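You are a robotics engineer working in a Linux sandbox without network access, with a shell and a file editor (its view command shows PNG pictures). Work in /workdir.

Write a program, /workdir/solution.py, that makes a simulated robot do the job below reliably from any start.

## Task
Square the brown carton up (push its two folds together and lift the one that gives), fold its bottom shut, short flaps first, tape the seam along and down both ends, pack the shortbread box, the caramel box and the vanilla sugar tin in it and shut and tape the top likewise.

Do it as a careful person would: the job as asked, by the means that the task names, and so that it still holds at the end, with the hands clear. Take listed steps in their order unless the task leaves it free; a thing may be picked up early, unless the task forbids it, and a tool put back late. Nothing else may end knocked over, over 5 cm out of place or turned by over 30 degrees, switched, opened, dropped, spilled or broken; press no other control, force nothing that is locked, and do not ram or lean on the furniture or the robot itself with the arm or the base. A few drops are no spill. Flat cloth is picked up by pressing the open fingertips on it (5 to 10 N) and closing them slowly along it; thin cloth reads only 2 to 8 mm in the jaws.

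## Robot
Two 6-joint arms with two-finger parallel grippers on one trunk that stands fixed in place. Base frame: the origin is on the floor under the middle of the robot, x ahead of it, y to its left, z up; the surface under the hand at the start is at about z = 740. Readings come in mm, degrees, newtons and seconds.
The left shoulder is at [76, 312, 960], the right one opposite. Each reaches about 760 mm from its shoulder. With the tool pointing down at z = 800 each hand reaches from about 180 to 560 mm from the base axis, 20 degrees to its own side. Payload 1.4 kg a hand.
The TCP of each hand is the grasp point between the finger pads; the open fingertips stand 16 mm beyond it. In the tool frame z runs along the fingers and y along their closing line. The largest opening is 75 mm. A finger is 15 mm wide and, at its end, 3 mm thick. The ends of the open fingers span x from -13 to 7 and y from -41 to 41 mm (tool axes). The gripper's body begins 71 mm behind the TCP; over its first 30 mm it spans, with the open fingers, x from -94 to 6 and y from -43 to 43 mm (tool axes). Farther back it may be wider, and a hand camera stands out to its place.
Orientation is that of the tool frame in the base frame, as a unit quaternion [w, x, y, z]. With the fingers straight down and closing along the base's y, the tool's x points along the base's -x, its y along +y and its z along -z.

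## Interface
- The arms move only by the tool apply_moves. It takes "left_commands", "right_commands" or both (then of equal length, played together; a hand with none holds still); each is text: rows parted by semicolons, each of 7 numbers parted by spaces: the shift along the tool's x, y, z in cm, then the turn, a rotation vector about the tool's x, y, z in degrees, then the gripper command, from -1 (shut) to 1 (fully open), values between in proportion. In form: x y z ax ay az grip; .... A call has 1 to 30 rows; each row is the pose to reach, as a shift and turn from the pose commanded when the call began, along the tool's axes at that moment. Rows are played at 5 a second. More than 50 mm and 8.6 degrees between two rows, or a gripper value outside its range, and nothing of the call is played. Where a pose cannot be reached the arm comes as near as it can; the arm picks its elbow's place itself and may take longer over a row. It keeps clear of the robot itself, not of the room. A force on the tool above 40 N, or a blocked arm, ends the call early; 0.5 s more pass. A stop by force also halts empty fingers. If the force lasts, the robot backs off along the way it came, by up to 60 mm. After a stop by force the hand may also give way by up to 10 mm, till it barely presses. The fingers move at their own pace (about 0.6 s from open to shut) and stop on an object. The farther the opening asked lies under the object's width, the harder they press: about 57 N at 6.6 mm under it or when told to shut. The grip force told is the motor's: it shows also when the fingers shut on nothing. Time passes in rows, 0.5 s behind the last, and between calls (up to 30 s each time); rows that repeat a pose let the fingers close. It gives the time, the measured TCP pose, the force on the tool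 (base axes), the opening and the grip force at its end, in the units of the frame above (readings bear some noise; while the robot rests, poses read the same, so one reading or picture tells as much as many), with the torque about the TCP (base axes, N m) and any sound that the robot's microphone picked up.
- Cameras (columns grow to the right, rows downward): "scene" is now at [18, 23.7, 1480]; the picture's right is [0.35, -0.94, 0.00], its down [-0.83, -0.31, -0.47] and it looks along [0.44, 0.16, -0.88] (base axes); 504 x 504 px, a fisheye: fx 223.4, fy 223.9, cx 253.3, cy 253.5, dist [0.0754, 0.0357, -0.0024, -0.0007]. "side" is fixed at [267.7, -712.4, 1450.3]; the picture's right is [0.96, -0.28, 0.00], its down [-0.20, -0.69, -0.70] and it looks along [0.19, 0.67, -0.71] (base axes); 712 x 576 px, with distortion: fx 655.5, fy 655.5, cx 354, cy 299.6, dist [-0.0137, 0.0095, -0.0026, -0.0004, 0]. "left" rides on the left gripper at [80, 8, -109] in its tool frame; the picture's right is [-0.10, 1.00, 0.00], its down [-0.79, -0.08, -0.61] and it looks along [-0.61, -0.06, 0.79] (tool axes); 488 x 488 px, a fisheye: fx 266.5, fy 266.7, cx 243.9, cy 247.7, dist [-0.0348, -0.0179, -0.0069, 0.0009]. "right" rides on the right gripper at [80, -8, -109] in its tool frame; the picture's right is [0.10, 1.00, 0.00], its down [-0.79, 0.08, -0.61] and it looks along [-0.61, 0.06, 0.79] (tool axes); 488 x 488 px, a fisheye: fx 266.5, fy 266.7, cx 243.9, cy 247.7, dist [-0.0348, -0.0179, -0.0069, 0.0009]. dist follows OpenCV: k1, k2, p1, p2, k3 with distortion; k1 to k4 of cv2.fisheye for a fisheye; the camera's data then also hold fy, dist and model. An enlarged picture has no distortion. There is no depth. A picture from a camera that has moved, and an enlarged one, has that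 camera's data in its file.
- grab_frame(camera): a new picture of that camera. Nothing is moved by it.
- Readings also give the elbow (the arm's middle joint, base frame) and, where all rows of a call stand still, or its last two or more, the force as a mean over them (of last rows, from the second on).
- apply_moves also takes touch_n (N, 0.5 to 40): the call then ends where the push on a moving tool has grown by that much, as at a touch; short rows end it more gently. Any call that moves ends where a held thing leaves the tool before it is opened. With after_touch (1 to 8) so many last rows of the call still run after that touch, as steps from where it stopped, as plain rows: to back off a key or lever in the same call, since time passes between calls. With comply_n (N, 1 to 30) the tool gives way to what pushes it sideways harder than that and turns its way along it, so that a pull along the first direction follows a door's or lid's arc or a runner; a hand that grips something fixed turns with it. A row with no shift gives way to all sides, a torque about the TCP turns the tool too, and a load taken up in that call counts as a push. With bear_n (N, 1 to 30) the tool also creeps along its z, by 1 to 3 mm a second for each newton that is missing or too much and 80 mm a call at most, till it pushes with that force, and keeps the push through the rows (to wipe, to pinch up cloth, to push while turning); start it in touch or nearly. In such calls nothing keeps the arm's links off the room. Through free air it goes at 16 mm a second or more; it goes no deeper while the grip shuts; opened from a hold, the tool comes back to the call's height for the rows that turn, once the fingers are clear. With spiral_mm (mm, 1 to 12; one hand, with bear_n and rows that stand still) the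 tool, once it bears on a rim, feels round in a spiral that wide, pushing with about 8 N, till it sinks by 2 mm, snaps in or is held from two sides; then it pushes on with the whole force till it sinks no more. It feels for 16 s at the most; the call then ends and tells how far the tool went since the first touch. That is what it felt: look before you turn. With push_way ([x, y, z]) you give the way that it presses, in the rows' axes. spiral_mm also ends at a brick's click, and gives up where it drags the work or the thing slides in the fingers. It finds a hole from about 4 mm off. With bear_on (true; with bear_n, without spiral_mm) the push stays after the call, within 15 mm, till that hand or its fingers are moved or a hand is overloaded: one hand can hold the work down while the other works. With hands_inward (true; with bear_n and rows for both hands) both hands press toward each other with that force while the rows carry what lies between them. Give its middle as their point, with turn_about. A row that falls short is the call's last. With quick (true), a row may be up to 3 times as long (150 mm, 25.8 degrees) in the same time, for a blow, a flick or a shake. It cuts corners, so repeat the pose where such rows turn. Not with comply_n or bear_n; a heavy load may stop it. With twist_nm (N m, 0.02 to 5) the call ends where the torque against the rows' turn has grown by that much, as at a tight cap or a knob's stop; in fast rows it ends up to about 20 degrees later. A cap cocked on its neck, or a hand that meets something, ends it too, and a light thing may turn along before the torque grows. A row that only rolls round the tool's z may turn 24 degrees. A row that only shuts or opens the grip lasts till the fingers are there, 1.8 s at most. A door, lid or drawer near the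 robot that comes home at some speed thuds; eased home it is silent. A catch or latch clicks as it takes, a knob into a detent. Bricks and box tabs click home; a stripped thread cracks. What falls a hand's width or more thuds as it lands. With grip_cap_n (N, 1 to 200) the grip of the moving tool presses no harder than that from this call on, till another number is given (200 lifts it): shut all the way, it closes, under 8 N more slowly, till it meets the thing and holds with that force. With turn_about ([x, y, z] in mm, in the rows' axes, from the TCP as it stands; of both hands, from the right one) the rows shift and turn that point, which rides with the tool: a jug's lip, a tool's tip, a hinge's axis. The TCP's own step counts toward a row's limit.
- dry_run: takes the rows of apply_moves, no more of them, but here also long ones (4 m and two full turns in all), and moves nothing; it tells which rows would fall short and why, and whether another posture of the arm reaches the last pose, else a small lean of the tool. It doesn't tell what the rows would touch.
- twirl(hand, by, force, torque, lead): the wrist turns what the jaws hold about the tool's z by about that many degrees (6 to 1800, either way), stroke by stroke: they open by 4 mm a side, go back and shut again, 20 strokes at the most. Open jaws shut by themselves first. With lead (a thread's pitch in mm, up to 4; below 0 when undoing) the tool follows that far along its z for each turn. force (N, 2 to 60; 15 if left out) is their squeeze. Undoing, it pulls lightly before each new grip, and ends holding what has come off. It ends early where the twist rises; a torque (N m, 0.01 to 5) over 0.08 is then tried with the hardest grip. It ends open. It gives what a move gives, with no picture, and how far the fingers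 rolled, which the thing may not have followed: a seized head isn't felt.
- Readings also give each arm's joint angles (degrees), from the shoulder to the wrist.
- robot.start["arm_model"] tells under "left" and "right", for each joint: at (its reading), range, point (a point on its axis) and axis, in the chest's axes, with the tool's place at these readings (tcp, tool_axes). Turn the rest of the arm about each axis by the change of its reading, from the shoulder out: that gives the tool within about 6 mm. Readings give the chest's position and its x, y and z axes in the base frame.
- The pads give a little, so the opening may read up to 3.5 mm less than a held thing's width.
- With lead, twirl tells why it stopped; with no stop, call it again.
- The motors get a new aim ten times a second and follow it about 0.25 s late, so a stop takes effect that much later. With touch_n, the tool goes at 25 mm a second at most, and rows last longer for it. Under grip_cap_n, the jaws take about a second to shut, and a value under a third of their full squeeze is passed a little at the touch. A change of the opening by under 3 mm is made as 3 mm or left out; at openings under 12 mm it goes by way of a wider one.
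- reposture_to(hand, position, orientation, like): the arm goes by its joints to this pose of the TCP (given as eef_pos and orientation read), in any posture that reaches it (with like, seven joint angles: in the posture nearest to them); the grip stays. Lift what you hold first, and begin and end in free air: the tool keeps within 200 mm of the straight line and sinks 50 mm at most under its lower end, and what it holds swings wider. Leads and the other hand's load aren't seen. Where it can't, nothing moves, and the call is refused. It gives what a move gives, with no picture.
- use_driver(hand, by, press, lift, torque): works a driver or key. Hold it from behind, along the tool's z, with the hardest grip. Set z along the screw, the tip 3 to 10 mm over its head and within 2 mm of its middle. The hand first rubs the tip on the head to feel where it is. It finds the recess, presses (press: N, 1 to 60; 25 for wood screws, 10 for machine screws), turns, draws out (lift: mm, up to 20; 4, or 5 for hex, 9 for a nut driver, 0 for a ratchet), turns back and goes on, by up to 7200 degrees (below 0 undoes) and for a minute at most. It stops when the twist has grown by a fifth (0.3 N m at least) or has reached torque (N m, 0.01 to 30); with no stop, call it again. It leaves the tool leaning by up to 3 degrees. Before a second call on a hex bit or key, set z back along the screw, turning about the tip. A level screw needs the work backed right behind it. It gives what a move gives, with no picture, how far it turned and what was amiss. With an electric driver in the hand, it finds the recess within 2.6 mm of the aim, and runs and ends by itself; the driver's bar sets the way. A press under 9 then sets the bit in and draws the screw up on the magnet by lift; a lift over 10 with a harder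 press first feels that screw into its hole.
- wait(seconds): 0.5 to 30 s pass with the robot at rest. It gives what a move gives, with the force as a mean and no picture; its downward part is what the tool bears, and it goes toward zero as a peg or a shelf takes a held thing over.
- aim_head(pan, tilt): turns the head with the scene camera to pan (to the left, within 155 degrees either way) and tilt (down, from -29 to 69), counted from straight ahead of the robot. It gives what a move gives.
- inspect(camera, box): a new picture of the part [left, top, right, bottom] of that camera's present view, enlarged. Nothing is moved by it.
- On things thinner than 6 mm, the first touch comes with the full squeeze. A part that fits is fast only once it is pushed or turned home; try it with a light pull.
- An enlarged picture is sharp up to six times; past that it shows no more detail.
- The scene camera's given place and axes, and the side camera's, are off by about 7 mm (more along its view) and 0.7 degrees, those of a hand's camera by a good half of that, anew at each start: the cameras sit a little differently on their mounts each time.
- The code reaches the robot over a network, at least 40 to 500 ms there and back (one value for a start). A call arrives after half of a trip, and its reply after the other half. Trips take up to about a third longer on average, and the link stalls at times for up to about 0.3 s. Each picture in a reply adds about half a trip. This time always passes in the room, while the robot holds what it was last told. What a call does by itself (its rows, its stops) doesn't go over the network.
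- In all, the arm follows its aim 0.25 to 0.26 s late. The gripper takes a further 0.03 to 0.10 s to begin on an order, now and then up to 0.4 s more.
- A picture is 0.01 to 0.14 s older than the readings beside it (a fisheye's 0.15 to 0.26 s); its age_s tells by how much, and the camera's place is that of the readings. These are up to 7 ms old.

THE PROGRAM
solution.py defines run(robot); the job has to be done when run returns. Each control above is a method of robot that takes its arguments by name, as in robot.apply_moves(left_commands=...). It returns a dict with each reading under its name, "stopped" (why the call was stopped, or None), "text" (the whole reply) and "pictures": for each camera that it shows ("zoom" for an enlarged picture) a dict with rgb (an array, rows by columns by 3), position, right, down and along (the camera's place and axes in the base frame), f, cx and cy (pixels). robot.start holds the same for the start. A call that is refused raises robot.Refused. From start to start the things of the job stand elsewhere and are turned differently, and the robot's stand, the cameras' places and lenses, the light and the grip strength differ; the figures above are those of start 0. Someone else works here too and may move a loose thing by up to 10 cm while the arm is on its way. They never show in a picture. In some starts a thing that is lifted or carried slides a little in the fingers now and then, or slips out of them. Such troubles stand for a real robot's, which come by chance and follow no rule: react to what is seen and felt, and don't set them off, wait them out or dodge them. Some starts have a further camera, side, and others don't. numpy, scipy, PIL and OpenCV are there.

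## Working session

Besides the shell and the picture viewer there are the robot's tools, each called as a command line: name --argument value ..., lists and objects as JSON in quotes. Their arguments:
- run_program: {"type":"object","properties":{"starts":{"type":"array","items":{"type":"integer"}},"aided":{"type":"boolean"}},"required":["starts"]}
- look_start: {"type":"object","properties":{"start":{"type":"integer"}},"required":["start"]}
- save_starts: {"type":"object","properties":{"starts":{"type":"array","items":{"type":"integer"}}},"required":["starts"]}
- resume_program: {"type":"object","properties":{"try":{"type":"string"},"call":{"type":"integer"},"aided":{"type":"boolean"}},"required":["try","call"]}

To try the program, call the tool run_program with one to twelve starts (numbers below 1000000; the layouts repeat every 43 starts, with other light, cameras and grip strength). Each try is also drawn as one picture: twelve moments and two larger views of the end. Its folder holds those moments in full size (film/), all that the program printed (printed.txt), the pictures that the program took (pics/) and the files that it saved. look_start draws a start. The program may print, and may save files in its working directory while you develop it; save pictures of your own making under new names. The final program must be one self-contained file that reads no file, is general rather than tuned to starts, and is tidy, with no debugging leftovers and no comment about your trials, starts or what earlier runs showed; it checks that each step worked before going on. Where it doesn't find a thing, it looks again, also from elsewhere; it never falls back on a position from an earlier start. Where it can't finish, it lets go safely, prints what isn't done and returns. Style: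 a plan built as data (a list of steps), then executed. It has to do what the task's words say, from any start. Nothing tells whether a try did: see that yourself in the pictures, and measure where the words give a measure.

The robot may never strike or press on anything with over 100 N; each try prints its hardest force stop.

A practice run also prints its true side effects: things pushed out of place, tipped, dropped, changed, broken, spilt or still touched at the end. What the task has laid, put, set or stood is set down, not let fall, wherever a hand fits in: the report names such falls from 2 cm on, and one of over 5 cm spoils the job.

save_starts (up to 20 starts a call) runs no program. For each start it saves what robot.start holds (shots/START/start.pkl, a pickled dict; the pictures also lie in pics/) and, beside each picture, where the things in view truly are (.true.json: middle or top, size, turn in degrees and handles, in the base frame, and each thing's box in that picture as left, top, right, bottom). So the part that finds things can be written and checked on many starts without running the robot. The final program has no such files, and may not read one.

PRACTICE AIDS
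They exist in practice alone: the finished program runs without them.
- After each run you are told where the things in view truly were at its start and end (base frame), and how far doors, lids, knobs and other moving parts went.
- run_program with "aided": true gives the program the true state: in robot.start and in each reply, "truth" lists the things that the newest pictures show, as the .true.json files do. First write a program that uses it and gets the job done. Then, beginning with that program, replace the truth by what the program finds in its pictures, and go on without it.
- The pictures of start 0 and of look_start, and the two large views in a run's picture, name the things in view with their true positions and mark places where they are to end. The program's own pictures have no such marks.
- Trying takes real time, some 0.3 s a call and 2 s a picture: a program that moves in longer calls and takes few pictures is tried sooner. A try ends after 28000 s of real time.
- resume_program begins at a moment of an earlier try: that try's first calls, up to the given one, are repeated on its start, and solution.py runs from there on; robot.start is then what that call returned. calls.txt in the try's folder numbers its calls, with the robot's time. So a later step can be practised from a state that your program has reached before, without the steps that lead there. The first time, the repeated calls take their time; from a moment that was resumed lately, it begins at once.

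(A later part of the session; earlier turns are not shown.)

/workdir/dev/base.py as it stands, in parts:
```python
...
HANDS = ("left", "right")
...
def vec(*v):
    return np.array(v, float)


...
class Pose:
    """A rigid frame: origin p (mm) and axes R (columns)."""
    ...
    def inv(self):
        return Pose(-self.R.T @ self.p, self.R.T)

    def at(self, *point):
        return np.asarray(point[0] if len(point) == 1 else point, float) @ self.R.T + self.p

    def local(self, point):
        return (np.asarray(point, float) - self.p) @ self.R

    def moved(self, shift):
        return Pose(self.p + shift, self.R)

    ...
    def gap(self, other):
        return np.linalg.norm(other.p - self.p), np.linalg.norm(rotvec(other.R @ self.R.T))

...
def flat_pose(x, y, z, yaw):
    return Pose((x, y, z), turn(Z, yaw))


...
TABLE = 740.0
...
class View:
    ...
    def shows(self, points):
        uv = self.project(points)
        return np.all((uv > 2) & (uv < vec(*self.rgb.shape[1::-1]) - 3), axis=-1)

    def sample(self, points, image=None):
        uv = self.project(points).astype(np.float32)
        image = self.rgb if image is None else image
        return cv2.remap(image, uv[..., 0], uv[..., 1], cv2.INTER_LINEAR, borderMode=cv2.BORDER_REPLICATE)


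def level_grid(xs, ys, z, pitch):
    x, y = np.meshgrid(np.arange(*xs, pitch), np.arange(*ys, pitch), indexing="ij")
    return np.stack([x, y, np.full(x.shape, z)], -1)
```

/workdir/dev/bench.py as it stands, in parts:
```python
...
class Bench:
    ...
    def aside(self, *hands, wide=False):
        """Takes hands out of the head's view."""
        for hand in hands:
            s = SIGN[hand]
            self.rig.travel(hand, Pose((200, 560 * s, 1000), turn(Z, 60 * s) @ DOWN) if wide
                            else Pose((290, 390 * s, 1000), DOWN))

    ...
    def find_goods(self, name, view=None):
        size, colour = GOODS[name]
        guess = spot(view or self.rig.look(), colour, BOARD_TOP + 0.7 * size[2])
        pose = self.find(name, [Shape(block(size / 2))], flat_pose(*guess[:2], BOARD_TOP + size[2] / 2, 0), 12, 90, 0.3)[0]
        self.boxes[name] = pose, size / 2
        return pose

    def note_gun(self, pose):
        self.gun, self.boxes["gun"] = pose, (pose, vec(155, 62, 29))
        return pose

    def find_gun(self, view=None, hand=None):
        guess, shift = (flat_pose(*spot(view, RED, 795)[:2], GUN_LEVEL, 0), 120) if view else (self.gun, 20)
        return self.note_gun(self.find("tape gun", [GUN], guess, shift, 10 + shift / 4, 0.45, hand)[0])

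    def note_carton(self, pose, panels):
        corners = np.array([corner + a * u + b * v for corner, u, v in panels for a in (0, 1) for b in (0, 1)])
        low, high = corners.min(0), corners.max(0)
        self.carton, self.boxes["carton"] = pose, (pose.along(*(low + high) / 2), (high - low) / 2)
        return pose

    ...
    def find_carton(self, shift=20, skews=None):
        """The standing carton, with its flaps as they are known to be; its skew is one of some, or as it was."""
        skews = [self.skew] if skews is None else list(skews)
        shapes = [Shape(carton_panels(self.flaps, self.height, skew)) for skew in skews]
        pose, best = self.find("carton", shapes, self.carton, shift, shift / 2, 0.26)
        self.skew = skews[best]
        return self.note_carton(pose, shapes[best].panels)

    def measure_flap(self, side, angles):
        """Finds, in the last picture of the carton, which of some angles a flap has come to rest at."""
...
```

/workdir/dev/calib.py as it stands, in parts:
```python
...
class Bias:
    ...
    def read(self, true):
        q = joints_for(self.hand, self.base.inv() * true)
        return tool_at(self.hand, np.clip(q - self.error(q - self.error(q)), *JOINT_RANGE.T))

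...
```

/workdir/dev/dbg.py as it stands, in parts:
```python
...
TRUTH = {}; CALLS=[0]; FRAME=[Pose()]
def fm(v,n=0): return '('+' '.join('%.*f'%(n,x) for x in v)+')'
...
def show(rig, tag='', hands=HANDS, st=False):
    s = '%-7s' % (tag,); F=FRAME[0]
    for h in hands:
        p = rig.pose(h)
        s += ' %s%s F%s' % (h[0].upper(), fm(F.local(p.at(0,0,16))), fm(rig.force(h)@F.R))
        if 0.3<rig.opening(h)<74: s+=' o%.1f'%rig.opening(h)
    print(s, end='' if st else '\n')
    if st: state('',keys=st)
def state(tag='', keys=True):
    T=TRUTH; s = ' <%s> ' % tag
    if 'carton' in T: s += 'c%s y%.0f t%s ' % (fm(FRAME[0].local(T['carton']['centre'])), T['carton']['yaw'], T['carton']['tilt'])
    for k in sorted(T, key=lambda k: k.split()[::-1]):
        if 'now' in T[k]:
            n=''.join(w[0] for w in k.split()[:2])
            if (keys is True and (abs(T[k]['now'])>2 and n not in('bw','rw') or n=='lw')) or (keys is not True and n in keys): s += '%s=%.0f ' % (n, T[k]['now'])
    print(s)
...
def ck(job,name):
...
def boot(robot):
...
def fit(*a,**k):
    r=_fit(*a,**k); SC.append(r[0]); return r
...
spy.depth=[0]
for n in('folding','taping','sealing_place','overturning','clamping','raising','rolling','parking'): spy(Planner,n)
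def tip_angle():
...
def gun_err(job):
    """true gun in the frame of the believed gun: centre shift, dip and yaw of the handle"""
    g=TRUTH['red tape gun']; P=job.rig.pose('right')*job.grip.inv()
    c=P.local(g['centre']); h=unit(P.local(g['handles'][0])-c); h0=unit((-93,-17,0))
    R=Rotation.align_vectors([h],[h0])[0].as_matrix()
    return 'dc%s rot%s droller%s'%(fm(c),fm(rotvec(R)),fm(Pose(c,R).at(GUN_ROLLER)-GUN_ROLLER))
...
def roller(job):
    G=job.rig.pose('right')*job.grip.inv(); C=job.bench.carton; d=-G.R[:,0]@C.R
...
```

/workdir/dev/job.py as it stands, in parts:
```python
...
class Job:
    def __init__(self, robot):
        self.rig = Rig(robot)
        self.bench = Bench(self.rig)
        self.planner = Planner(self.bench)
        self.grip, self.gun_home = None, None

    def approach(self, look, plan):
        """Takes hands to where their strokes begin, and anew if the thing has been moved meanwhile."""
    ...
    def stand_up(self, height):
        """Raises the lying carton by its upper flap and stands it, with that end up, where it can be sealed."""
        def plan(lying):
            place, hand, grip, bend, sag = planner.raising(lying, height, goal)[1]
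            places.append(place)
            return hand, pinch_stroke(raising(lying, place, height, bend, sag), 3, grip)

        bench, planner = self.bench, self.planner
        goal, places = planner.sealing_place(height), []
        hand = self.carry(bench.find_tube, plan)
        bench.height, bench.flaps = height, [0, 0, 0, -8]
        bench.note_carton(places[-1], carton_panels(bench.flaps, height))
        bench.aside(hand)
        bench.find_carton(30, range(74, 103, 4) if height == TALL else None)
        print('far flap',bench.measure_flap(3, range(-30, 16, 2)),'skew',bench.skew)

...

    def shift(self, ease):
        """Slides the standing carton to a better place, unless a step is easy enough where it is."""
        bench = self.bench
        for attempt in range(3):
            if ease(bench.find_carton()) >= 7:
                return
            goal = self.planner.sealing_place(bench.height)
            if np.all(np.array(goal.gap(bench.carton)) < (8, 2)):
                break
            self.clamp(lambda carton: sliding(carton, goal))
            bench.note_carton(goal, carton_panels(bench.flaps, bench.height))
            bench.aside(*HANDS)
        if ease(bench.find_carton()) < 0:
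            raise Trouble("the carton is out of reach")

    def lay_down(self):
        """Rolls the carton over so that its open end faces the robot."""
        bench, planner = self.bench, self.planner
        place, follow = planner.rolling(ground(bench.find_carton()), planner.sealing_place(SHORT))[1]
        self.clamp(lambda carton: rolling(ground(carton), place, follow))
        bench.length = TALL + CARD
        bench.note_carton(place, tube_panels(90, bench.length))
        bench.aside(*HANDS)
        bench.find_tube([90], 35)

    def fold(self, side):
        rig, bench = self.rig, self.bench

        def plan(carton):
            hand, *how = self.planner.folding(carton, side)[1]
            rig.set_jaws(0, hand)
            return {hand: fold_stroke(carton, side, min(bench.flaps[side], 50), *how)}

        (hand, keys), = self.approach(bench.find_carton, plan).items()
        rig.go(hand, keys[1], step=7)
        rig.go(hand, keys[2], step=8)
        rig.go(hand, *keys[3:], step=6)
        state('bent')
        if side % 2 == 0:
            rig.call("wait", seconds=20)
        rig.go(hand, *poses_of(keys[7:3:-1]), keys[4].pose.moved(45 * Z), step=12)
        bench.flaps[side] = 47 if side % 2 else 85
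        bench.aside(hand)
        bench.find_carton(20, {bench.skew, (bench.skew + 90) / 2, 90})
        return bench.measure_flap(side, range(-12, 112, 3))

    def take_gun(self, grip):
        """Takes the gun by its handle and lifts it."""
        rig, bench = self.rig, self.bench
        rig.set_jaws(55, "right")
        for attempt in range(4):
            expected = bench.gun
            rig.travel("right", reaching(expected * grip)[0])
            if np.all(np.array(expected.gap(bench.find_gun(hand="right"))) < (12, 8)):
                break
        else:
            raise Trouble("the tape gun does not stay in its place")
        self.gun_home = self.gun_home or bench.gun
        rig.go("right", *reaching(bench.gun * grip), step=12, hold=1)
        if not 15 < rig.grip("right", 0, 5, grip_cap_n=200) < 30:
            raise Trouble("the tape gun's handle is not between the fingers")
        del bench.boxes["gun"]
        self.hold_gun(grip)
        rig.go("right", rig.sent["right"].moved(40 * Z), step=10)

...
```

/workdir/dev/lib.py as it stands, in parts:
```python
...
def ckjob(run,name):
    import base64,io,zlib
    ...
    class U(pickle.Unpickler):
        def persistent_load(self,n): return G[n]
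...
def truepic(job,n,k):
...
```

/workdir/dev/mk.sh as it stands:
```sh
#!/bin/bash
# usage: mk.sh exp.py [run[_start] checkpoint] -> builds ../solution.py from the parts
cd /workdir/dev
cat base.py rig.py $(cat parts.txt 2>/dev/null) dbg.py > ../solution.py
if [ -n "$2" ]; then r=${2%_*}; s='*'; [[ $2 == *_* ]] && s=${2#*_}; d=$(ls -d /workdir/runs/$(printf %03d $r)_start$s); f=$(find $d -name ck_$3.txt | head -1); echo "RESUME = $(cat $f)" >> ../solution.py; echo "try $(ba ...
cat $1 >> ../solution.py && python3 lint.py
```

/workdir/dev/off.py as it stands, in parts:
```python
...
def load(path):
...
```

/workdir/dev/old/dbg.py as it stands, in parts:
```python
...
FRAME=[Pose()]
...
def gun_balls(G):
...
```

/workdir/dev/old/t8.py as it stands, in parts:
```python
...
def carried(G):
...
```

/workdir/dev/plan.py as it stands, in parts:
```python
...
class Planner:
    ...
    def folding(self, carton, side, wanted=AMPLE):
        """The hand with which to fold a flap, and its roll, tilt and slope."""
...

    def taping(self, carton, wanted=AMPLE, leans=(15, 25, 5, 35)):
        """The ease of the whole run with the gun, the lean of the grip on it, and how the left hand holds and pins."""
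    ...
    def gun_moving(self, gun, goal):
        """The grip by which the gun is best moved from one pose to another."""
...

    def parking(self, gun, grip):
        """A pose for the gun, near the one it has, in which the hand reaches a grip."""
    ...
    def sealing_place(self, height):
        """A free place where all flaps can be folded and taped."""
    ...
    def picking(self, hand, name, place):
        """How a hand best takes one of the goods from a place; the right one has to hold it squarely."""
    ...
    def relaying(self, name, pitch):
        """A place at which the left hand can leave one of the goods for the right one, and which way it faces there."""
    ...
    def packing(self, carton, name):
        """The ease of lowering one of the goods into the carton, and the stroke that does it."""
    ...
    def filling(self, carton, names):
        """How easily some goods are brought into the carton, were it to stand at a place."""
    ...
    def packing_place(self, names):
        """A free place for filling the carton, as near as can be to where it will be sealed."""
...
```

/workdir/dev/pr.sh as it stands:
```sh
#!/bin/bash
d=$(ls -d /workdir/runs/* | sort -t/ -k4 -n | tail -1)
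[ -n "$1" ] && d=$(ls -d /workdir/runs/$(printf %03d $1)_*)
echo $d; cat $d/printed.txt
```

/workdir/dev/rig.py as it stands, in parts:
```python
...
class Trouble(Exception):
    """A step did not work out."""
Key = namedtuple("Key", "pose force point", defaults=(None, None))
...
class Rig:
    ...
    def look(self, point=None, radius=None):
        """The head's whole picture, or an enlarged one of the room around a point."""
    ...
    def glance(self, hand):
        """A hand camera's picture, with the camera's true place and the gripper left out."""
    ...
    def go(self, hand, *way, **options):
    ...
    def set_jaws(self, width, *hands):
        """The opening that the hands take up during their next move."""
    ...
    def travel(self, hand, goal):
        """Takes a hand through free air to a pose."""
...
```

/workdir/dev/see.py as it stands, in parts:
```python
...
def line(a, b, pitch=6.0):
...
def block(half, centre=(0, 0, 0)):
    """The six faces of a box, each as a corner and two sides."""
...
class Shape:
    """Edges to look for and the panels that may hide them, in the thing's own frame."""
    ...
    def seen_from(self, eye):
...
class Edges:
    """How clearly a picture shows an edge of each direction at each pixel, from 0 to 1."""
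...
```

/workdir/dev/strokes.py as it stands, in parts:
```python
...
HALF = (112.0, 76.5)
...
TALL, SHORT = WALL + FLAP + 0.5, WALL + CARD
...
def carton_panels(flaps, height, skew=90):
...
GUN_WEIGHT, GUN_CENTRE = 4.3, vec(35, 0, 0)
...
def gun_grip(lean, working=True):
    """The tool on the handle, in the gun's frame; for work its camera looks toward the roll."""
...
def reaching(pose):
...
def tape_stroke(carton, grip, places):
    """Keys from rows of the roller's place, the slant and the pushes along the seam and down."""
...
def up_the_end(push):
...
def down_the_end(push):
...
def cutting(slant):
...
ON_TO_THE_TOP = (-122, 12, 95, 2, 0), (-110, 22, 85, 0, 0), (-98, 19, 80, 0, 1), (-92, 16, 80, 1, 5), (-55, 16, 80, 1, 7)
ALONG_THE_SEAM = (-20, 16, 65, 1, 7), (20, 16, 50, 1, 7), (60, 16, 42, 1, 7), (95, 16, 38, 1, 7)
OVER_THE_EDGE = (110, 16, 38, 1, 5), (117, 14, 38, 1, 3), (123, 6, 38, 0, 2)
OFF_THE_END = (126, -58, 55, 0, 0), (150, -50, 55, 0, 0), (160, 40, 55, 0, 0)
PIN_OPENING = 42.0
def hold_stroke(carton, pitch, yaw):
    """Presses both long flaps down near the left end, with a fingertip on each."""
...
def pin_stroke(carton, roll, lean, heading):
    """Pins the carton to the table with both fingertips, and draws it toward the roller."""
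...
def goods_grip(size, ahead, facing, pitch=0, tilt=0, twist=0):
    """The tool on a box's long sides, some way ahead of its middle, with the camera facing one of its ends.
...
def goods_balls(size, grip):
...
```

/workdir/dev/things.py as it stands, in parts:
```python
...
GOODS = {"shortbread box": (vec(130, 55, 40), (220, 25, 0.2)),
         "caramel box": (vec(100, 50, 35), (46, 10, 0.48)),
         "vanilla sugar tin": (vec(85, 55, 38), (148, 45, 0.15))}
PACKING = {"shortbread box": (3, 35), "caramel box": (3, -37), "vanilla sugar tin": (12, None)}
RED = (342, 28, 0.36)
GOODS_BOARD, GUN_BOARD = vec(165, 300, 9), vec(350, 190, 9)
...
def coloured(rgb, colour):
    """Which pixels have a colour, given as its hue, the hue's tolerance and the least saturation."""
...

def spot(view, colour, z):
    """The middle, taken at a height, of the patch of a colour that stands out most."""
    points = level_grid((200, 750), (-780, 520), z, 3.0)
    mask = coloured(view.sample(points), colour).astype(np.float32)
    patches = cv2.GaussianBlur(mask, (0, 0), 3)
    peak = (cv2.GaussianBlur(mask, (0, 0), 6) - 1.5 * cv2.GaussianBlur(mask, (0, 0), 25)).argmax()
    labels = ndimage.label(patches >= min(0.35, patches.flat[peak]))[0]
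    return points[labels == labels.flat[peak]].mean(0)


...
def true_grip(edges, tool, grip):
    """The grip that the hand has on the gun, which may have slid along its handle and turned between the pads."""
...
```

```bash
cd /workdir/dev; cp job.py old/job_b.py; python3 - <<'E'
s=open('job.py').read()
a=s.index('    def take_gun')
s=s[:a]+'''    def hover(self, hand, pose, grip, look):
        """Takes a hand over a thing and looks from there, until the thing lies where the hand expects it."""
        for attempt in range(4):
            self.rig.travel(hand, reaching(pose * grip)[0])
            expected, pose = pose, look()
            if np.all(np.array(expected.gap(pose)) < (12, 8)):
                return pose
        raise Trouble("the thing does not stay in its place")

    def hold(self, hand, name, grip, balls=None, load=None):
        """Notes what a hand holds, if anything."""
        self.held[hand] = name and (name, grip)
        self.rig.carried[hand], self.rig.load[hand] = np.zeros((0, 4)) if name is None else balls, load

    def hold_gun(self, grip):
        self.hold("right", "gun", grip, gun_balls(grip)[0], (GUN_WEIGHT, grip.local(GUN_CENTRE)))

    def take_gun(self, grip):
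        """Takes the gun by its handle and lifts it."""
        rig, bench = self.rig, self.bench
        rig.set_jaws(55, "right")
        gun = self.hover("right", bench.gun, grip, lambda: bench.find_gun(hand="right"))
        self.gun_home, self.gun_grip = self.gun_home or gun, grip
        rig.go("right", *reaching(gun * grip), step=12, hold=1)
        if not 15 < rig.grip("right", 0, 5, grip_cap_n=200) < 30:
            raise Trouble("the tape gun's handle is not between the fingers")
        del bench.boxes["gun"]
        self.hold_gun(grip)
        rig.go("right", rig.sent["right"].moved(40 * Z), step=10)

    def lay_gun(self, place):
        rig, pose = self.rig, place * self.held["right"][1]
        rig.travel("right", pose.moved(45 * Z))
        pose = place * self.measure_grip()
        rig.go("right", pose.moved(25 * Z), pose.moved(6 * Z), step=6)
        self.hold("right", None, None)
        rig.go("right", pose, step=3, hold=1)
        rig.grip("right", 55)
        rig.go("right", reaching(pose)[0], step=12)
        self.bench.note_gun(place)

    def move_gun(self, place):
        self.take_gun(*self.planner.gun_moving(self.bench.gun, place)[1])
        self.lay_gun(place)

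    def measure_grip(self):
        """Sees how the gun sits in the hand by now."""
        if self.rig.opening("right") < 10:
            raise Trouble("the tape gun has slipped out")
        score, grip = true_grip(Edges(self.rig.glance("right")), self.rig.pose("right"), self.held["right"][1])
        print('    grip score %.2f'%score)
        if score > 0.3:
            self.hold_gun(grip)
        return self.held["right"][1]

    def roll(self, places, step=5):
        """Takes the gun's roller through some places. Tells how often tape was heard to come off the roll."""
        self.rig.heard.clear()
        self.rig.go("right", *tape_stroke(self.bench.carton, self.held["right"][1], places), step=step)
        print('   roll',places[-1],self.rig.heard,roller(self))
        return self.rig.heard.count("rip")

    def start_tape(self, lean):
        """Holds the long flaps down, and runs tape up the right end and on to them."""
        def plan(carton):
            ease, how = self.planner.taping(carton, 10, [lean])
            if ease < -3:
                raise Trouble("the carton is out of the gun's reach")
            hows.append(how)
            return {"right": tape_stroke(carton, self.held["right"][1], up_the_end(0)), "left": hold_stroke(carton, *how[1])}

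        rig, bench, hows = self.rig, self.bench, []
        rig.set_jaws(56, "left")
        holding = self.approach(bench.find_carton, plan)["left"]
        for key, opening in zip(holding[1:], (56, 44, 30, 24)):
            rig.set_jaws(opening, "left")
            rig.go("left", key, step=6)
        self.measure_grip()
        if not any(self.roll(up_the_end(push)) for push in (5, 7, 9)):
            raise Trouble("the tape does not stick to the right end")
        self.roll(ON_TO_THE_TOP)
        rig.go("left", holding[-1].pose, holding[-2].pose.moved(8 * Z), holding[0].pose.moved(75 * bench.carton.R[:, 0]), step=10)
        bench.flaps = [90] * 4
        bench.note_carton(bench.carton, carton_panels(bench.flaps, bench.height))
        rig.set_jaws(PIN_OPENING, "left")
        bench.aside("left", wide=True)
        return pin_stroke(bench.carton, *hows[-1][2])

    def end_tape(self, pinning):
        """Runs the tape on along the seam, pins the carton, runs the tape down the left end and cuts it."""
        rig = self.rig
        self.measure_grip()
        self.roll(ALONG_THE_SEAM)
        rig.travel("left", pinning[0].pose)
        rig.go("left", *pinning[1:], step=7)
        self.measure_grip()
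        self.roll(OVER_THE_EDGE)
        for push in (7, 9):
            self.roll(down_the_end(push)[:2])
            if self.roll(down_the_end(push)[2:]):
                break
        for slant in (57, 68):
            self.roll(cutting(slant))
            if "snap" in rig.heard:
                break
        self.roll(OFF_THE_END, 12)
        rig.go("left", *pinning[1::-1], step=10)
        self.bench.aside("left", wide=True)

    def tape(self):
        bench, planner = self.bench, self.planner
        self.shift(lambda carton: planner.taping(carton, 10)[0], lambda: planner.sealing_place(bench.height))
        lean = planner.taping(bench.carton, 10)[1][0]
        (place,) = planner.parking(bench.find_gun(), gun_grip(lean))[1]
        if np.any(np.array(place.gap(bench.gun)) > 1):
            self.move_gun(place)
        self.take_gun(gun_grip(lean))
        ck(self,'gun%d'%bench.height)
        self.end_tape(self.start_tape(lean))
        self.lay_gun(bench.gun)
        bench.aside("right")
        bench.find_carton(30)
        if min(bench.measure_flap(side, range(45, 96, 3)) for side in (1, 3)) < 80 or not bench.end_is_taped():
            raise Trouble("the tape does not hold the flaps shut down to the left end")

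    def return_gun(self):
        for attempt in range(3):
            if np.all(np.array(self.bench.find_gun().gap(self.gun_home)) < (25, 15)):
                return
            self.move_gun(self.gun_home)
            self.bench.aside("right")
        raise Trouble("the tape gun is not back in its place")

    def pick(self, hand, name, how):
        """Takes one of the goods and lifts it."""
        rig, bench = self.rig, self.bench
        pose, half = bench.boxes[name]
        grip, seated = (goods_grip(2 * half, PACKING[name][0], *how[:n]) for n in (4, 2))
        rig.set_jaws(75, hand)
        pose = self.hover(hand, pose, grip, lambda: bench.refind_goods(name, hand))
        rig.go(hand, *reaching(pose * grip), step=10, hold=1)
        rig.grip(hand, 0, 7, grip_cap_n=GOODS_SQUEEZE)
        self.hold(hand, name, seated, goods_balls(2 * half, seated), (GOODS_WEIGHT, seated.local((0, 0, 0))))
        bench.boxes[name] = Pose(), half
        rig.go(hand, rig.sent[hand].moved(35 * Z), step=8)
        show(rig,'picked',[hand])
        if not -6 < rig.opening(hand) - 2 * half[1] < 5:
            raise Trouble("the %s is not between the fingers" % name)

    def release(self, hand, keys):
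        """Sets down what a hand holds by the last keys of a stroke, and opens the fingers just enough."""
        rig = self.rig
        rig.go(hand, *keys[:-1], step=7)
        self.hold(hand, None, None)
        rig.go(hand, keys[-1], step=3, hold=1)
        show(rig,'down',[hand])
        rig.grip(hand, rig.opening(hand) + 12, grip_cap_n=200)

    def set_down(self, hand, place, grip):
        name, pose = self.held[hand][0], place * grip
        self.rig.travel(hand, pose.moved(45 * Z))
        self.release(hand, [pose.moved(8 * Z), pose, Key(pose, -3 * Z)])
        self.rig.set_jaws(75, hand)
        self.rig.go(hand, reaching(pose)[0], step=12)
        self.bench.boxes[name] = place, self.bench.boxes[name][1]

    def relay(self, name):
        """The left hand brings one of the goods within the right one's reach."""
        bench, planner = self.bench, self.planner
        place, half = bench.boxes[name]
        ease, how = planner.picking("left", name, place)
        further, spot = planner.relaying(name, how[1])
        if min(ease, further) < 0:
            raise Trouble("the %s is out of reach" % name)
        self.pick("left", name, how)
        self.set_down("left", spot[0], goods_grip(2 * half, PACKING[name][0], spot[1], how[1]))
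        bench.aside("left", wide=True)

    def pack(self, name):
        def plan(carton):
            ease, keys = planner.packing(carton, name)
            if ease < 0:
                raise Trouble("the carton is out of reach")
            return {"right": keys}

        rig, bench, planner = self.rig, self.bench, self.planner
        bench.find_goods(name)
        self.shift(lambda carton: planner.filling(carton, [name]) + 3, lambda: planner.packing_place([name]))
        if planner.picking("right", name, bench.boxes[name][0])[0] < 5:
            self.relay(name)
        self.pick("right", name, planner.picking("right", name, bench.boxes[name][0])[1])
        keys = self.approach(bench.find_carton, plan)["right"]
        rig.go("right", *keys[1:3], step=10)
        self.release("right", keys[3:])
        rig.go("right", *keys[-3::-1], step=10)
        if not bench.in_carton(name):
            raise Trouble("the %s is not seen in the carton" % name)
        bench.aside("right")
'''
s=s.replace("self.grip, self.gun_home = None, None","self.held, self.gun_home = dict.fromkeys(HANDS), None")
s=s.replace("self.gun_home, self.gun_grip = self.gun_home or gun, grip","self.gun_home = self.gun_home or gun")
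s=s.replace("def shift(self, ease):","def shift(self, ease, better):").replace("goal = self.planner.sealing_place(bench.height)\n            if np","goal = better()\n            if np")
s=s.replace("goal, places = planner.sealing_place(height), []","goal, places = planner.sealing_place(TALL) if height == TALL else planner.packing_place(list(GOODS)), []")
s=s.replace("planner.sealing_place(SHORT))[1]","planner.packing_place(list(GOODS)))[1]")
s=s.replace("""        (hand, keys), = self.approach(bench.find_carton, plan).items()
        rig.go(hand, keys[1], step=7)""","""        self.shift(lambda carton: self.planner.folding(carton, side, 7)[0], lambda: self.planner.sealing_place(bench.height))
        (hand, keys), = self.approach(bench.find_carton, plan).items()
        rig.go(hand, keys[1], step=7)""")
open('job.py','w').write(s)

s=open('things.py').read()
s=s.replace('RED = (342','GOODS_WEIGHT, GOODS_SQUEEZE = 1.2, 28\nRED = (342')
s=s.replace("    mask = coloured(view.sample(points), colour).astype(np.float32)\n","    mask = (coloured(view.sample(points), colour) & view.shows(points)).astype(np.float32)\n")
s=s.replace('''def spot(view''','''def share(view, points, colour):
    """The share of some points, as far as they can be seen, that have a colour."""
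    seen = view.shows(points) & (view.sample(points, view.clear) > 0)
    return (coloured(view.sample(points), colour) & seen).sum() / max(seen.sum(), 0.3 * seen.size)


def spot(view''')
open('things.py','w').write(s)

s=open('bench.py').read()
s=s.replace('''    def note_gun(''','''    def refind_goods(self, name, hand):
        """A closer look at one of the goods from a hand over it; the head looks for it if it is gone."""
        pose, half = self.boxes[name]
        view = self.rig.glance(hand)
        score, pose = fit(Edges(view), Shape(block(half)), pose, 16, 10, 4)
        top = share(view, pose.at(level_grid((-half[0], half[0]), (-half[1], half[1]), half[2], 3)), GOODS[name][1])
        print('   refind %.2f top %.2f'%(score,top), fm([*pose.p[:2],pose.yaw]), fm([*TRUTH[name]['centre'],TRUTH[name]['yaw']]) if name in TRUTH else '')
        if score < 0.3 or top < 0.2:
            self.aside(*HANDS, wide=True)
            return self.find_goods(name)
        self.boxes[name] = pose, half
        return pose

    def in_carton(self, name):
        """Whether the right hand, from over the open carton, sees one of the goods in it."""
        inside = self.carton.at(level_grid((-90, 90), (-65, 65), 55 - SHORT, 3))
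        s = share(self.rig.glance("right"), inside, GOODS[name][1]); print('   inside %.2f'%s)
        return s > 0.04

    def end_is_taped(self):
        """Whether, in the last picture of the carton, the middle of its left end is more orange than the card beside it."""
        def orange(y):
            points = self.carton.at([[(HALF[0] + 2, y + dy, z) for dy in (-6, 0, 6)] for z in (-28, -34, -40)])
            red, _, blue = np.median(self.edges.view.sample(points), axis=(0, 1)) + 10
            return math.log(red / blue)

        print('   orange',[round(orange(y),2) for y in (-52,0,52)])
        return orange(0) > min(orange(-52), orange(52)) + 0.25

    def note_gun(''')
open('bench.py','w').write(s)
s=open('dbg.py').read().replace("job.grip.inv()","job.held['right'][1].inv()").replace("'rolling','parking')","'rolling','parking','packing_place','relaying')")
open('dbg.py','w').write(s)
E
cat > e.py <<'E'
def run(robot):
    job=boot(robot); rig,b,P=job.rig,job.bench,job.planner
    FRAME[0]=Pose()
    for name in GOODS:
        job.pack(name); rig.look(b.carton.p,150); print(name,fm(b.carton.local(TRUTH[name]['centre'])),TRUTH[name]['yaw'],TRUTH[name].get('tilt')); state()
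        ck(job,name[:3])
E
./mk.sh e.py 87 up
```

```text
try 087_start0 call 285
built
```

resume_program --try "087_start0" --call 285 --aided true

```text
start 0: the program crashed; ended at 1015 s after 83 calls; force stops 0; side effects: none; picture: runs/091_start0/film.png
truly, at the start (base frame, mm): brown carton middle [430.0, -99.0, 742.0], turned -92.0 degrees; shortbread box middle [607.0, 149.0, 769.0], turned 58.0 degrees; brown carton inside top [385.0, -97.0, 818.0], turned -92.0 degrees; caramel box middle [517.0, 203.0, 766.0], turned 62.0 degrees; vanilla sugar tin middle [431.0, 266.0, 768.0], turned 66.0 degrees; brown carton front bottom flap middle [341.0, -95.0, 742.0], turned to 0.0 degrees (shut 90.0, open 0.0); brown carton left bottom flap middle [346.0, -60.0, 748.0], turned to 0.0 degrees (shut 90.0, open 0.0); brown carton back bottom flap middle [334.0, -245.0, 751.0], turned to 0.0 degrees (shut 90.0, open 0.0); brown carton left wall middle [431.0, -64.0, 748.0], turned to 2.0 degrees (shut 90.0, open 0.0); brown carton right bottom flap middle [337.0, -280.0, 744.0], turned to -0.0 degrees (shut 90.0, open 0.0); brown carton back wall middle [423.0, -249.0, 751.0], turned to 178.0 degrees (shut 90.0, open 0.0); brown carton right wall middle [421.0, -284.0, 744.0], turned to 2.0 degrees (shut 90.0, open 0.0); brown carton left top flap middle [516.0, -67.0, 748.0], turned to 0.0 degrees (shut 90.0, open 0.0); brown carton front top flap middle [518.0, -103.0, 742.0], turned to 0.0 degrees (shut 90.0, open 0.0); brown carton back top flap middle [512.0, -252.0, 751.0], turned to 0.0 degrees (shut 90.0, open 0.0); brown carton right top flap middle [506.0, -287.0, 744.0], turned to -0.0 degrees (shut 90.0, open 0.0)
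truly, at the end (base frame, mm): brown carton middle [519.0, -127.0, 793.0], turned -57.0 degrees; shortbread box middle [426.0, -195.0, 767.0], turned -59.0 degrees; brown carton inside top [455.0, -169.0, 748.0], turned -57.0 degrees; caramel box middle [487.0, -155.0, 765.0], turned 124.0 degrees; vanilla sugar tin middle [364.0, 165.0, 764.0], turned 146.0 degrees; sweets board middle [517.0, 203.0, 744.0], turned 62.0 degrees; brown carton left wall middle [394.0, -75.0, 792.0], turned to 89.8 degrees (shut 90.0, open 0.0); brown carton left top flap middle [394.0, -75.0, 877.0], turned to -0.0 degrees (shut 90.0, open 0.0); brown carton back top flap middle [391.0, -211.0, 881.0], turned to 0.2 degrees (shut 90.0, open 0.0); brown carton left bottom flap middle [415.0, -107.0, 746.0], turned to 89.7 degrees (shut 90.0, open 0.0); brown carton right top flap middle [516.0, -262.0, 877.0], turned to 0.0 degrees (shut 90.0, open 0.0); brown carton back wall middle [391.0, -211.0, 792.0], turned to 90.2 degrees (shut 90.0, open 0.0); brown carton front top flap middle [523.0, -124.0, 881.0], turned to -7.6 degrees (shut 90.0, open 0.0); brown carton front bottom flap middle [487.0, -148.0, 742.0], turned to 90.0 degrees (shut 90.0, open 0.0); brown carton right wall middle [516.0, -263.0, 792.0], turned to 89.8 degrees (shut 90.0, open 0.0); brown carton back bottom flap middle [423.0, -190.0, 742.0], turned to 89.9 degrees (shut 90.0, open 0.0)
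truly, parts that move: brown carton front bottom flap turns from 90 (shut) to 0 (open) degrees: 0 at the start, 0 to 90.2 on the way, 90 at the end; brown carton left bottom flap turns from 90 (shut) to 0 (open) degrees: 0 at the start, 0 to 90 on the way, 89.7 at the end; brown carton back bottom flap turns from 90 (shut) to 0 (open) degrees: 0 at the start, 0 to 90.3 on the way, 89.9 at the end; brown carton left wall turns from 90 (shut) to 0 (open) degrees: 2 at the start, 2 to 89.9 on the way, 89.8 at the end; brown carton right bottom flap turns from 90 (shut) to 0 (open) degrees: -0 at the start, -0 to 90 on the way, 89.7 at the end; brown carton back wall turns from 90 (shut) to 0 (open) degrees: 178 at the start, 90.1 to 178 on the way, 90.2 at the end; brown carton right wall turns from 90 (shut) to 0 (open) degrees: 2 at the start, 2 to 89.9 on the way, 89.8 at the end; brown carton left top flap turns from 90 (shut) to 0 (open) degrees: 0 at the start, 0 to 0 on the way, -0 at the end
 204 61) sc 0.68 k0 err (-1.3 0.6 -0.5)
  see carton (450 -171 124) sc 0.30 k0 err (-1.0 1.5 -0.1)
  plan relaying ('7', ([340.0 0.0 757.5 | x 0.50 0.87 0.00], -1))
  plan relaying ('7', ([340.0 0.0 757.5 | x 0.50 0.87 0.00], -1))
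   refind 0.56 top 0.95 (518 204 61) (517 203 766 62)
picked  L(519 208 792) F(0 0 -2) o49.7
down    L(340 -2 754) F(-0 1 2) o49.7
   refind 0.64 top 0.97 (340 -3 60) (339 -3 757 -120)
picked  R(337 -7 784) F(0 0 -1) o49.7
  see carton (451 -170 124) sc 0.26 k0 err (-0.4 2.1 0.1)
  see carton (450 -171 124) sc 0.33 (retry 0.25) k0 err (-1.0 1.5 -0.2)
down    R(484 -155 774) F(-1 -2 7) o49.7
   inside 0.21
caramel box (-7 -39 -79) 124.0 0
 <> c(519 -127 793) y-57 t90 bb=90 fb=90 lb=90 rb=90 ft=-8 lw=90 
ck car 358
  see vanilla s (430 269 66) sc 0.45 k0 err (-0.9 3.5 0.3)
  see carton (455 -168 123) sc 0.31 k0 err (-0.1 1.2 0.2)
  plan relaying ('10', ([325.0 0.0 759.0 | x 0.50 0.87 0.00], -1))
  plan relaying ('10', ([325.0 0.0 759.0 | x 0.50 0.87 0.00], -1))
   refind 0.53 top 0.77 (432 267 66) (431 266 768 66)
picked  L(435 278 796) F(0 -0 -3) o54.8
   !stop 368 stopped in row 14 (left hand): the held thing left the tool; the comma
        L(358 146 803) F(-0 -0 -1) o25.1 R(291 -389 984) F(1 -1 -0) o61.6 <> c(519 -127 793) y-57 t90 bb=90 fb=90 lb=90 rb=90 ft=-8 lw=90 
   ! 368 stopped in row 14 (left hand): the held thing left the tool; the commanded pose is now the measured one
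Traceback (most recent call last):
  File "solution.py", line 2219, in run
    job.pack(name); rig.look(b.carton.p,150); print(name,fm(b.carton.local(TRUTH[name]['centre'])),TRUTH[name]['yaw'],TRUTH[name].get('tilt')); state()
    ~~~~~~~~^^^^^^
  File "solution.py", line 2084, in pack
    self.relay(name)
    ~~~~~~~~~~^^^^^^
  File "solution.py", line 2070, in relay
    self.set_down("left", spot[0], goods_grip(2 * half, PACKING[name][0], spot[1], how[1]))
    ~~~~~~~~~~~~~^^^^^^^^^^^^^^^^^^^^^^^^^^^^^^^^^^^^^^^^^^^^^^^^^^^^^^^^^^^^^^^^^^^^^^^^^^
  File "solution.py", line 2055, in set_down
    self.rig.travel(hand, pose.moved(45 * Z))
    ~~~~~~~~~~~~~~~^^^^^^^^^^^^^^^^^^^^^^^^^^
  File "solution.py", line 522, in travel
    raise Trouble("the %s arm was stopped on its way" % hand)
<run_path>.Trouble: the left arm was stopped on its way
```

```bash
cd /workdir/dev; ./pr.sh | head -24; tail -12 /workdir/runs/091_start0/calls.txt | cut -c1-200; ls /workdir/runs/091_start0/pics | head -50 | tr '\n' ' '
```

```text
/workdir/runs/091_start0
  see shortbrea (606 150 58) sc 0.69 k0 err (-0.5 0.9 -0.4)
  see carton (454 -166 125) sc 0.29 k0 
  plan relaying ('12', ([325.0 0.0 760.0 | x 0.50 0.87 0.00], -1))
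  plan relaying ('12', ([340.0 15.0 760.0 | x 0.94 0.34 0.00], 1))
   refind 0.76 top 0.93 (608 150 58) (607 149 769 58)
picked  L(608 152 795) F(-1 -1 -2) o56.1
down    L(343 15 759) F(-0 -0 3) o54.8
   refind 0.66 top 0.76 (344 14 20) (343 13 760 20)
picked  R(340 11 788) F(2 2 -2) o53.9
  see carton (455 -166 125) sc 0.27 k0 err (-0.0 2.2 0.2)
  see carton (455 -167 125) sc 0.34 (retry 0.25) k0 err (-0.8 1.0 0.4)
down    R(432 -190 776) F(1 0 5) o53.9
   inside 0.26
shortbread box (-8 38 -77) -56.0 0
 <> c(515 -130 793) y-56 t90 bb=90 fb=90 lb=90 rb=90 ft=-5 lw=90 
ck sho 322
  see caramel b (516 204 61) sc 0.68 k0 err (-1.3 0.6 -0.5)
  see carton (450 -171 124) sc 0.30 k0 err (-1.0 1.5 -0.1)
  plan relaying ('7', ([340.0 0.0 757.5 | x 0.50 0.87 0.00], -1))
  plan relaying ('7', ([340.0 0.0 757.5 | x 0.50 0.87 0.00], -1))
   refind 0.56 top 0.95 (518 204 61) (517 203 766 62)
picked  L(519 208 792) F(0 0 -2) o49.7
down    L(340 -2 754) F(-0 1 2) o49.7
357 988.0 s apply_moves
358 988.0 s inspect
359 992.5 s grab_frame
360 992.6 s inspect
361 993.0 s inspect
362 1001.3 s apply_moves
363 1002.4 s wait
364 1002.5 s grab_frame
365 1005.1 s apply_moves
366 1008.0 s apply_moves
367 1009.6 s apply_moves
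368 1015.4 s apply_moves
342_zoom.json 342_zoom.png 343_scene.json 343_scene.png 344_zoom.json 344_zoom.png 345_zoom.json 345_zoom.png 348_left.json 348_left.png 362_right.json 362_right.png 366_zoom.json 366_zoom.png 368_zoom.json 368_zoom.png 370_zoom.json 370_zoom.png 379_right.json 379_right.png 381_zoom.json 381_zoom.png 382_scene.json 382_scene.png 383_zoom.json 383_zoom.png 384_zoom.json 384_zoom.png 387_left.json 387_left.png 400_right.json 400_right.png 404_zoom.json 404_zoom.png 406_zoom.json 406_zoom.png 408_zoom.json 408_zoom.png 416_right.json 416_right.png 418_zoom.json 418_zoom.png 419_scene.json 419_scene.png 420_zoom.json 420_zoom.png 421_zoom.json 421_zoom.png 424_left.json 424_left.png 
```

View /workdir/runs/091_start0/film.png

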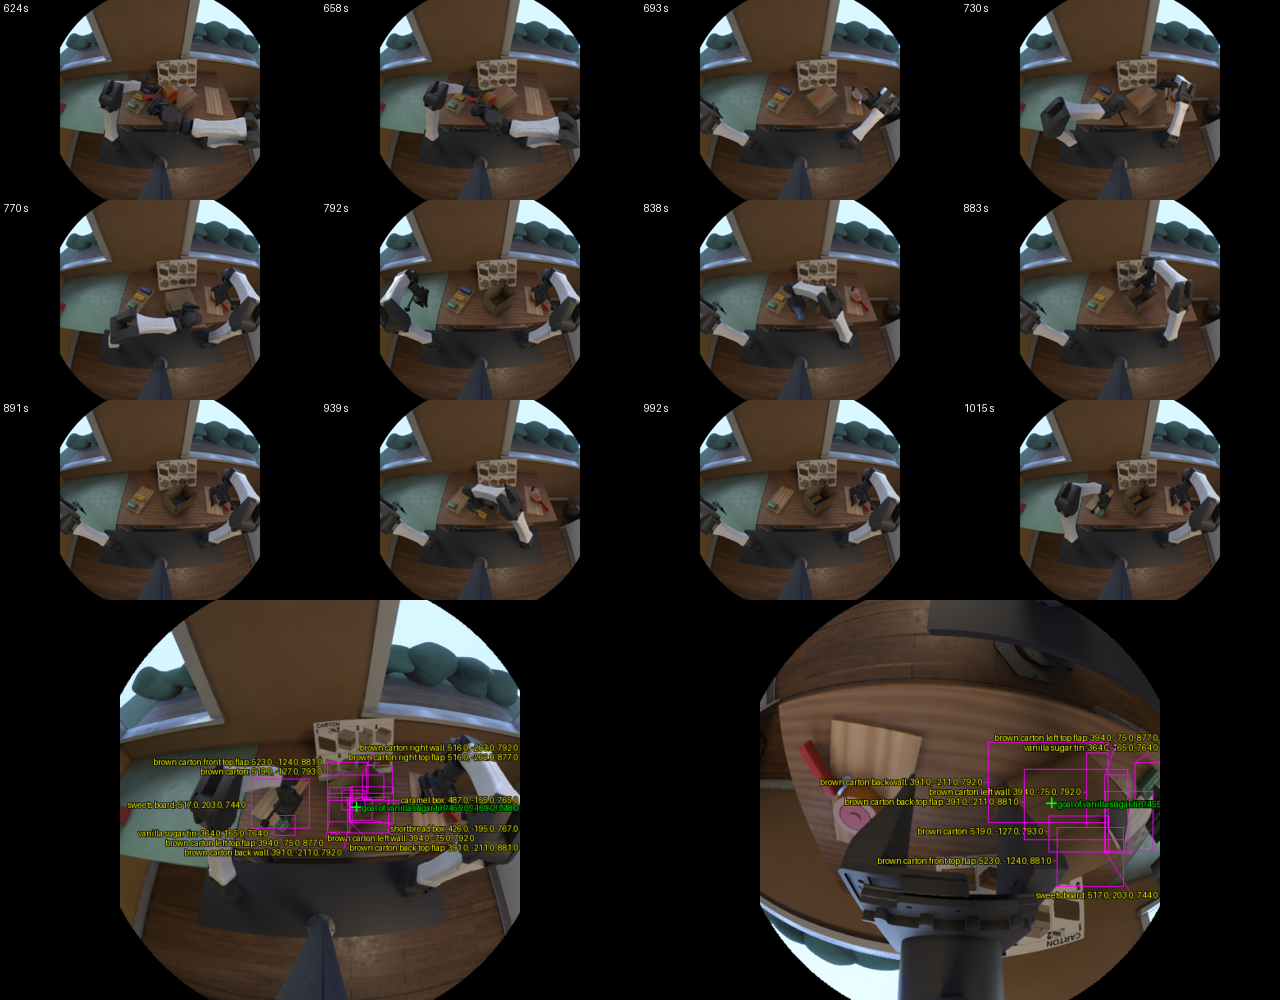

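```bash
cd /workdir/dev; ./sheet.py last 345,366,368,416,381,418 3 560
```

```text
/workdir/runs/091_start0 6 (1680, 1120)
```

View /tmp/a.png

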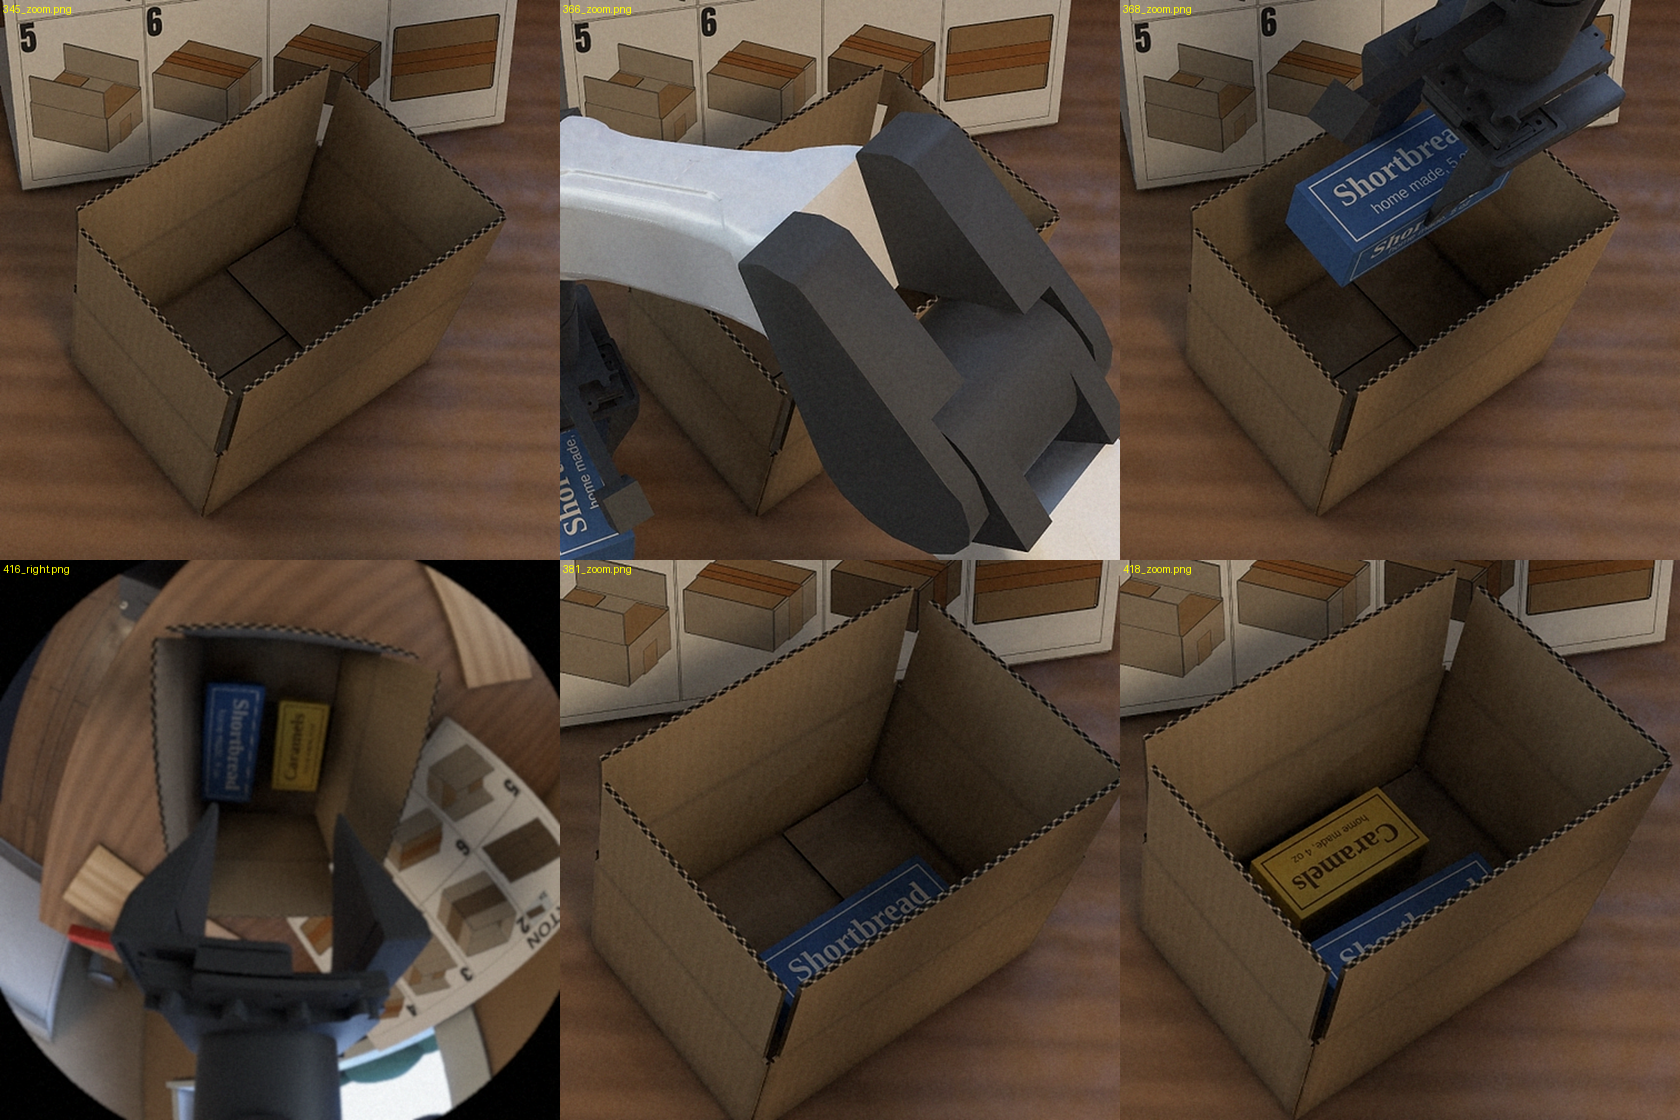

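```bash
cd /workdir/dev; cat > t.py <<'E'
from lib import *
job=ckjob('091_start0','sho')
def wire(flaps,height,skew=90):
    P=carton_panels(flaps,height,skew); W=[]
    for k in range(4):
        c,u,v=P[k]; W+=[line(c,c+v),line(c+v,c+u+v)]
        c,u,v=P[4+k]; W+=[line(c,c+v),line(c+u,c+u+v),line(c+v,c+u+v)]
        if flaps[k]>25: W.append(line(c,c+u))
    return Shape(P,np.vstack(W))
fl=[0,0,0,-6]
for k,(x,y,yaw) in ((345,(455,-167,125)),(368,(455,-167,125)),(384,(451,-172,124)),(406,(451,-172,124)),(421,(455,-169,123))):
    v=truepic(job,91,k); E=Edges(v); G=flat_pose(x,y,TABLE+SHORT,yaw); out=[]
    for S in (Shape(carton_panels(fl,SHORT)),wire(fl,SHORT)):
        s,P=fit(E,S,G,20,10,5.4); w=S.seen_from(P.local(v.pose.p)); s2=E.at(P.at(w[:,:3]),w[:,3:]@P.R.T,1.5)
        bad=[]
        for d in ((60,0),(0,60),(-50,40),(45,-45),(-70,0),(0,-80)):
            b,Q=fit(E,S,G.moved(vec(*d,0)),20,10,5.4); w=S.seen_from(Q.local(v.pose.p)); bad.append((b,E.at(Q.at(w[:,:3]),w[:,3:]@Q.R.T,1.5)))
        out.append('%.2f/%.2f bad %.2f/%.2f  %s'%(s,s2,*np.max(bad,0),np.round([*P.p[:2],P.yaw],1)))
    print(k,*out,sep=' | ')
E
time python3 t.py
```

```text
345 | 0.28/0.52 bad 0.17/0.37  [ 454.3 -165.6  124.7] | 0.37/0.62 bad 0.19/0.35  [ 455.6 -167.   124.4]
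368 | 0.22/0.45 bad 0.17/0.38  [ 455.  -167.   125.3] | 0.28/0.49 bad 0.17/0.33  [ 457.7 -169.   125. ]
384 | 0.31/0.53 bad 0.18/0.39  [ 450.4 -170.6  123.4] | 0.38/0.64 bad 0.19/0.35  [ 450.4 -170.6  123.4]
406 | 0.22/0.43 bad 0.17/0.37  [ 449.6 -169.9  123.7] | 0.28/0.50 bad 0.16/0.31  [ 449.6 -169.9  123.7]
421 | 0.33/0.56 bad 0.20/0.37  [ 454.4 -167.6  123.3] | 0.43/0.68 bad 0.20/0.36  [ 455.  -168.2  123.3]
real	0m18.820s
user	0m17.961s
sys	0m0.645s
```

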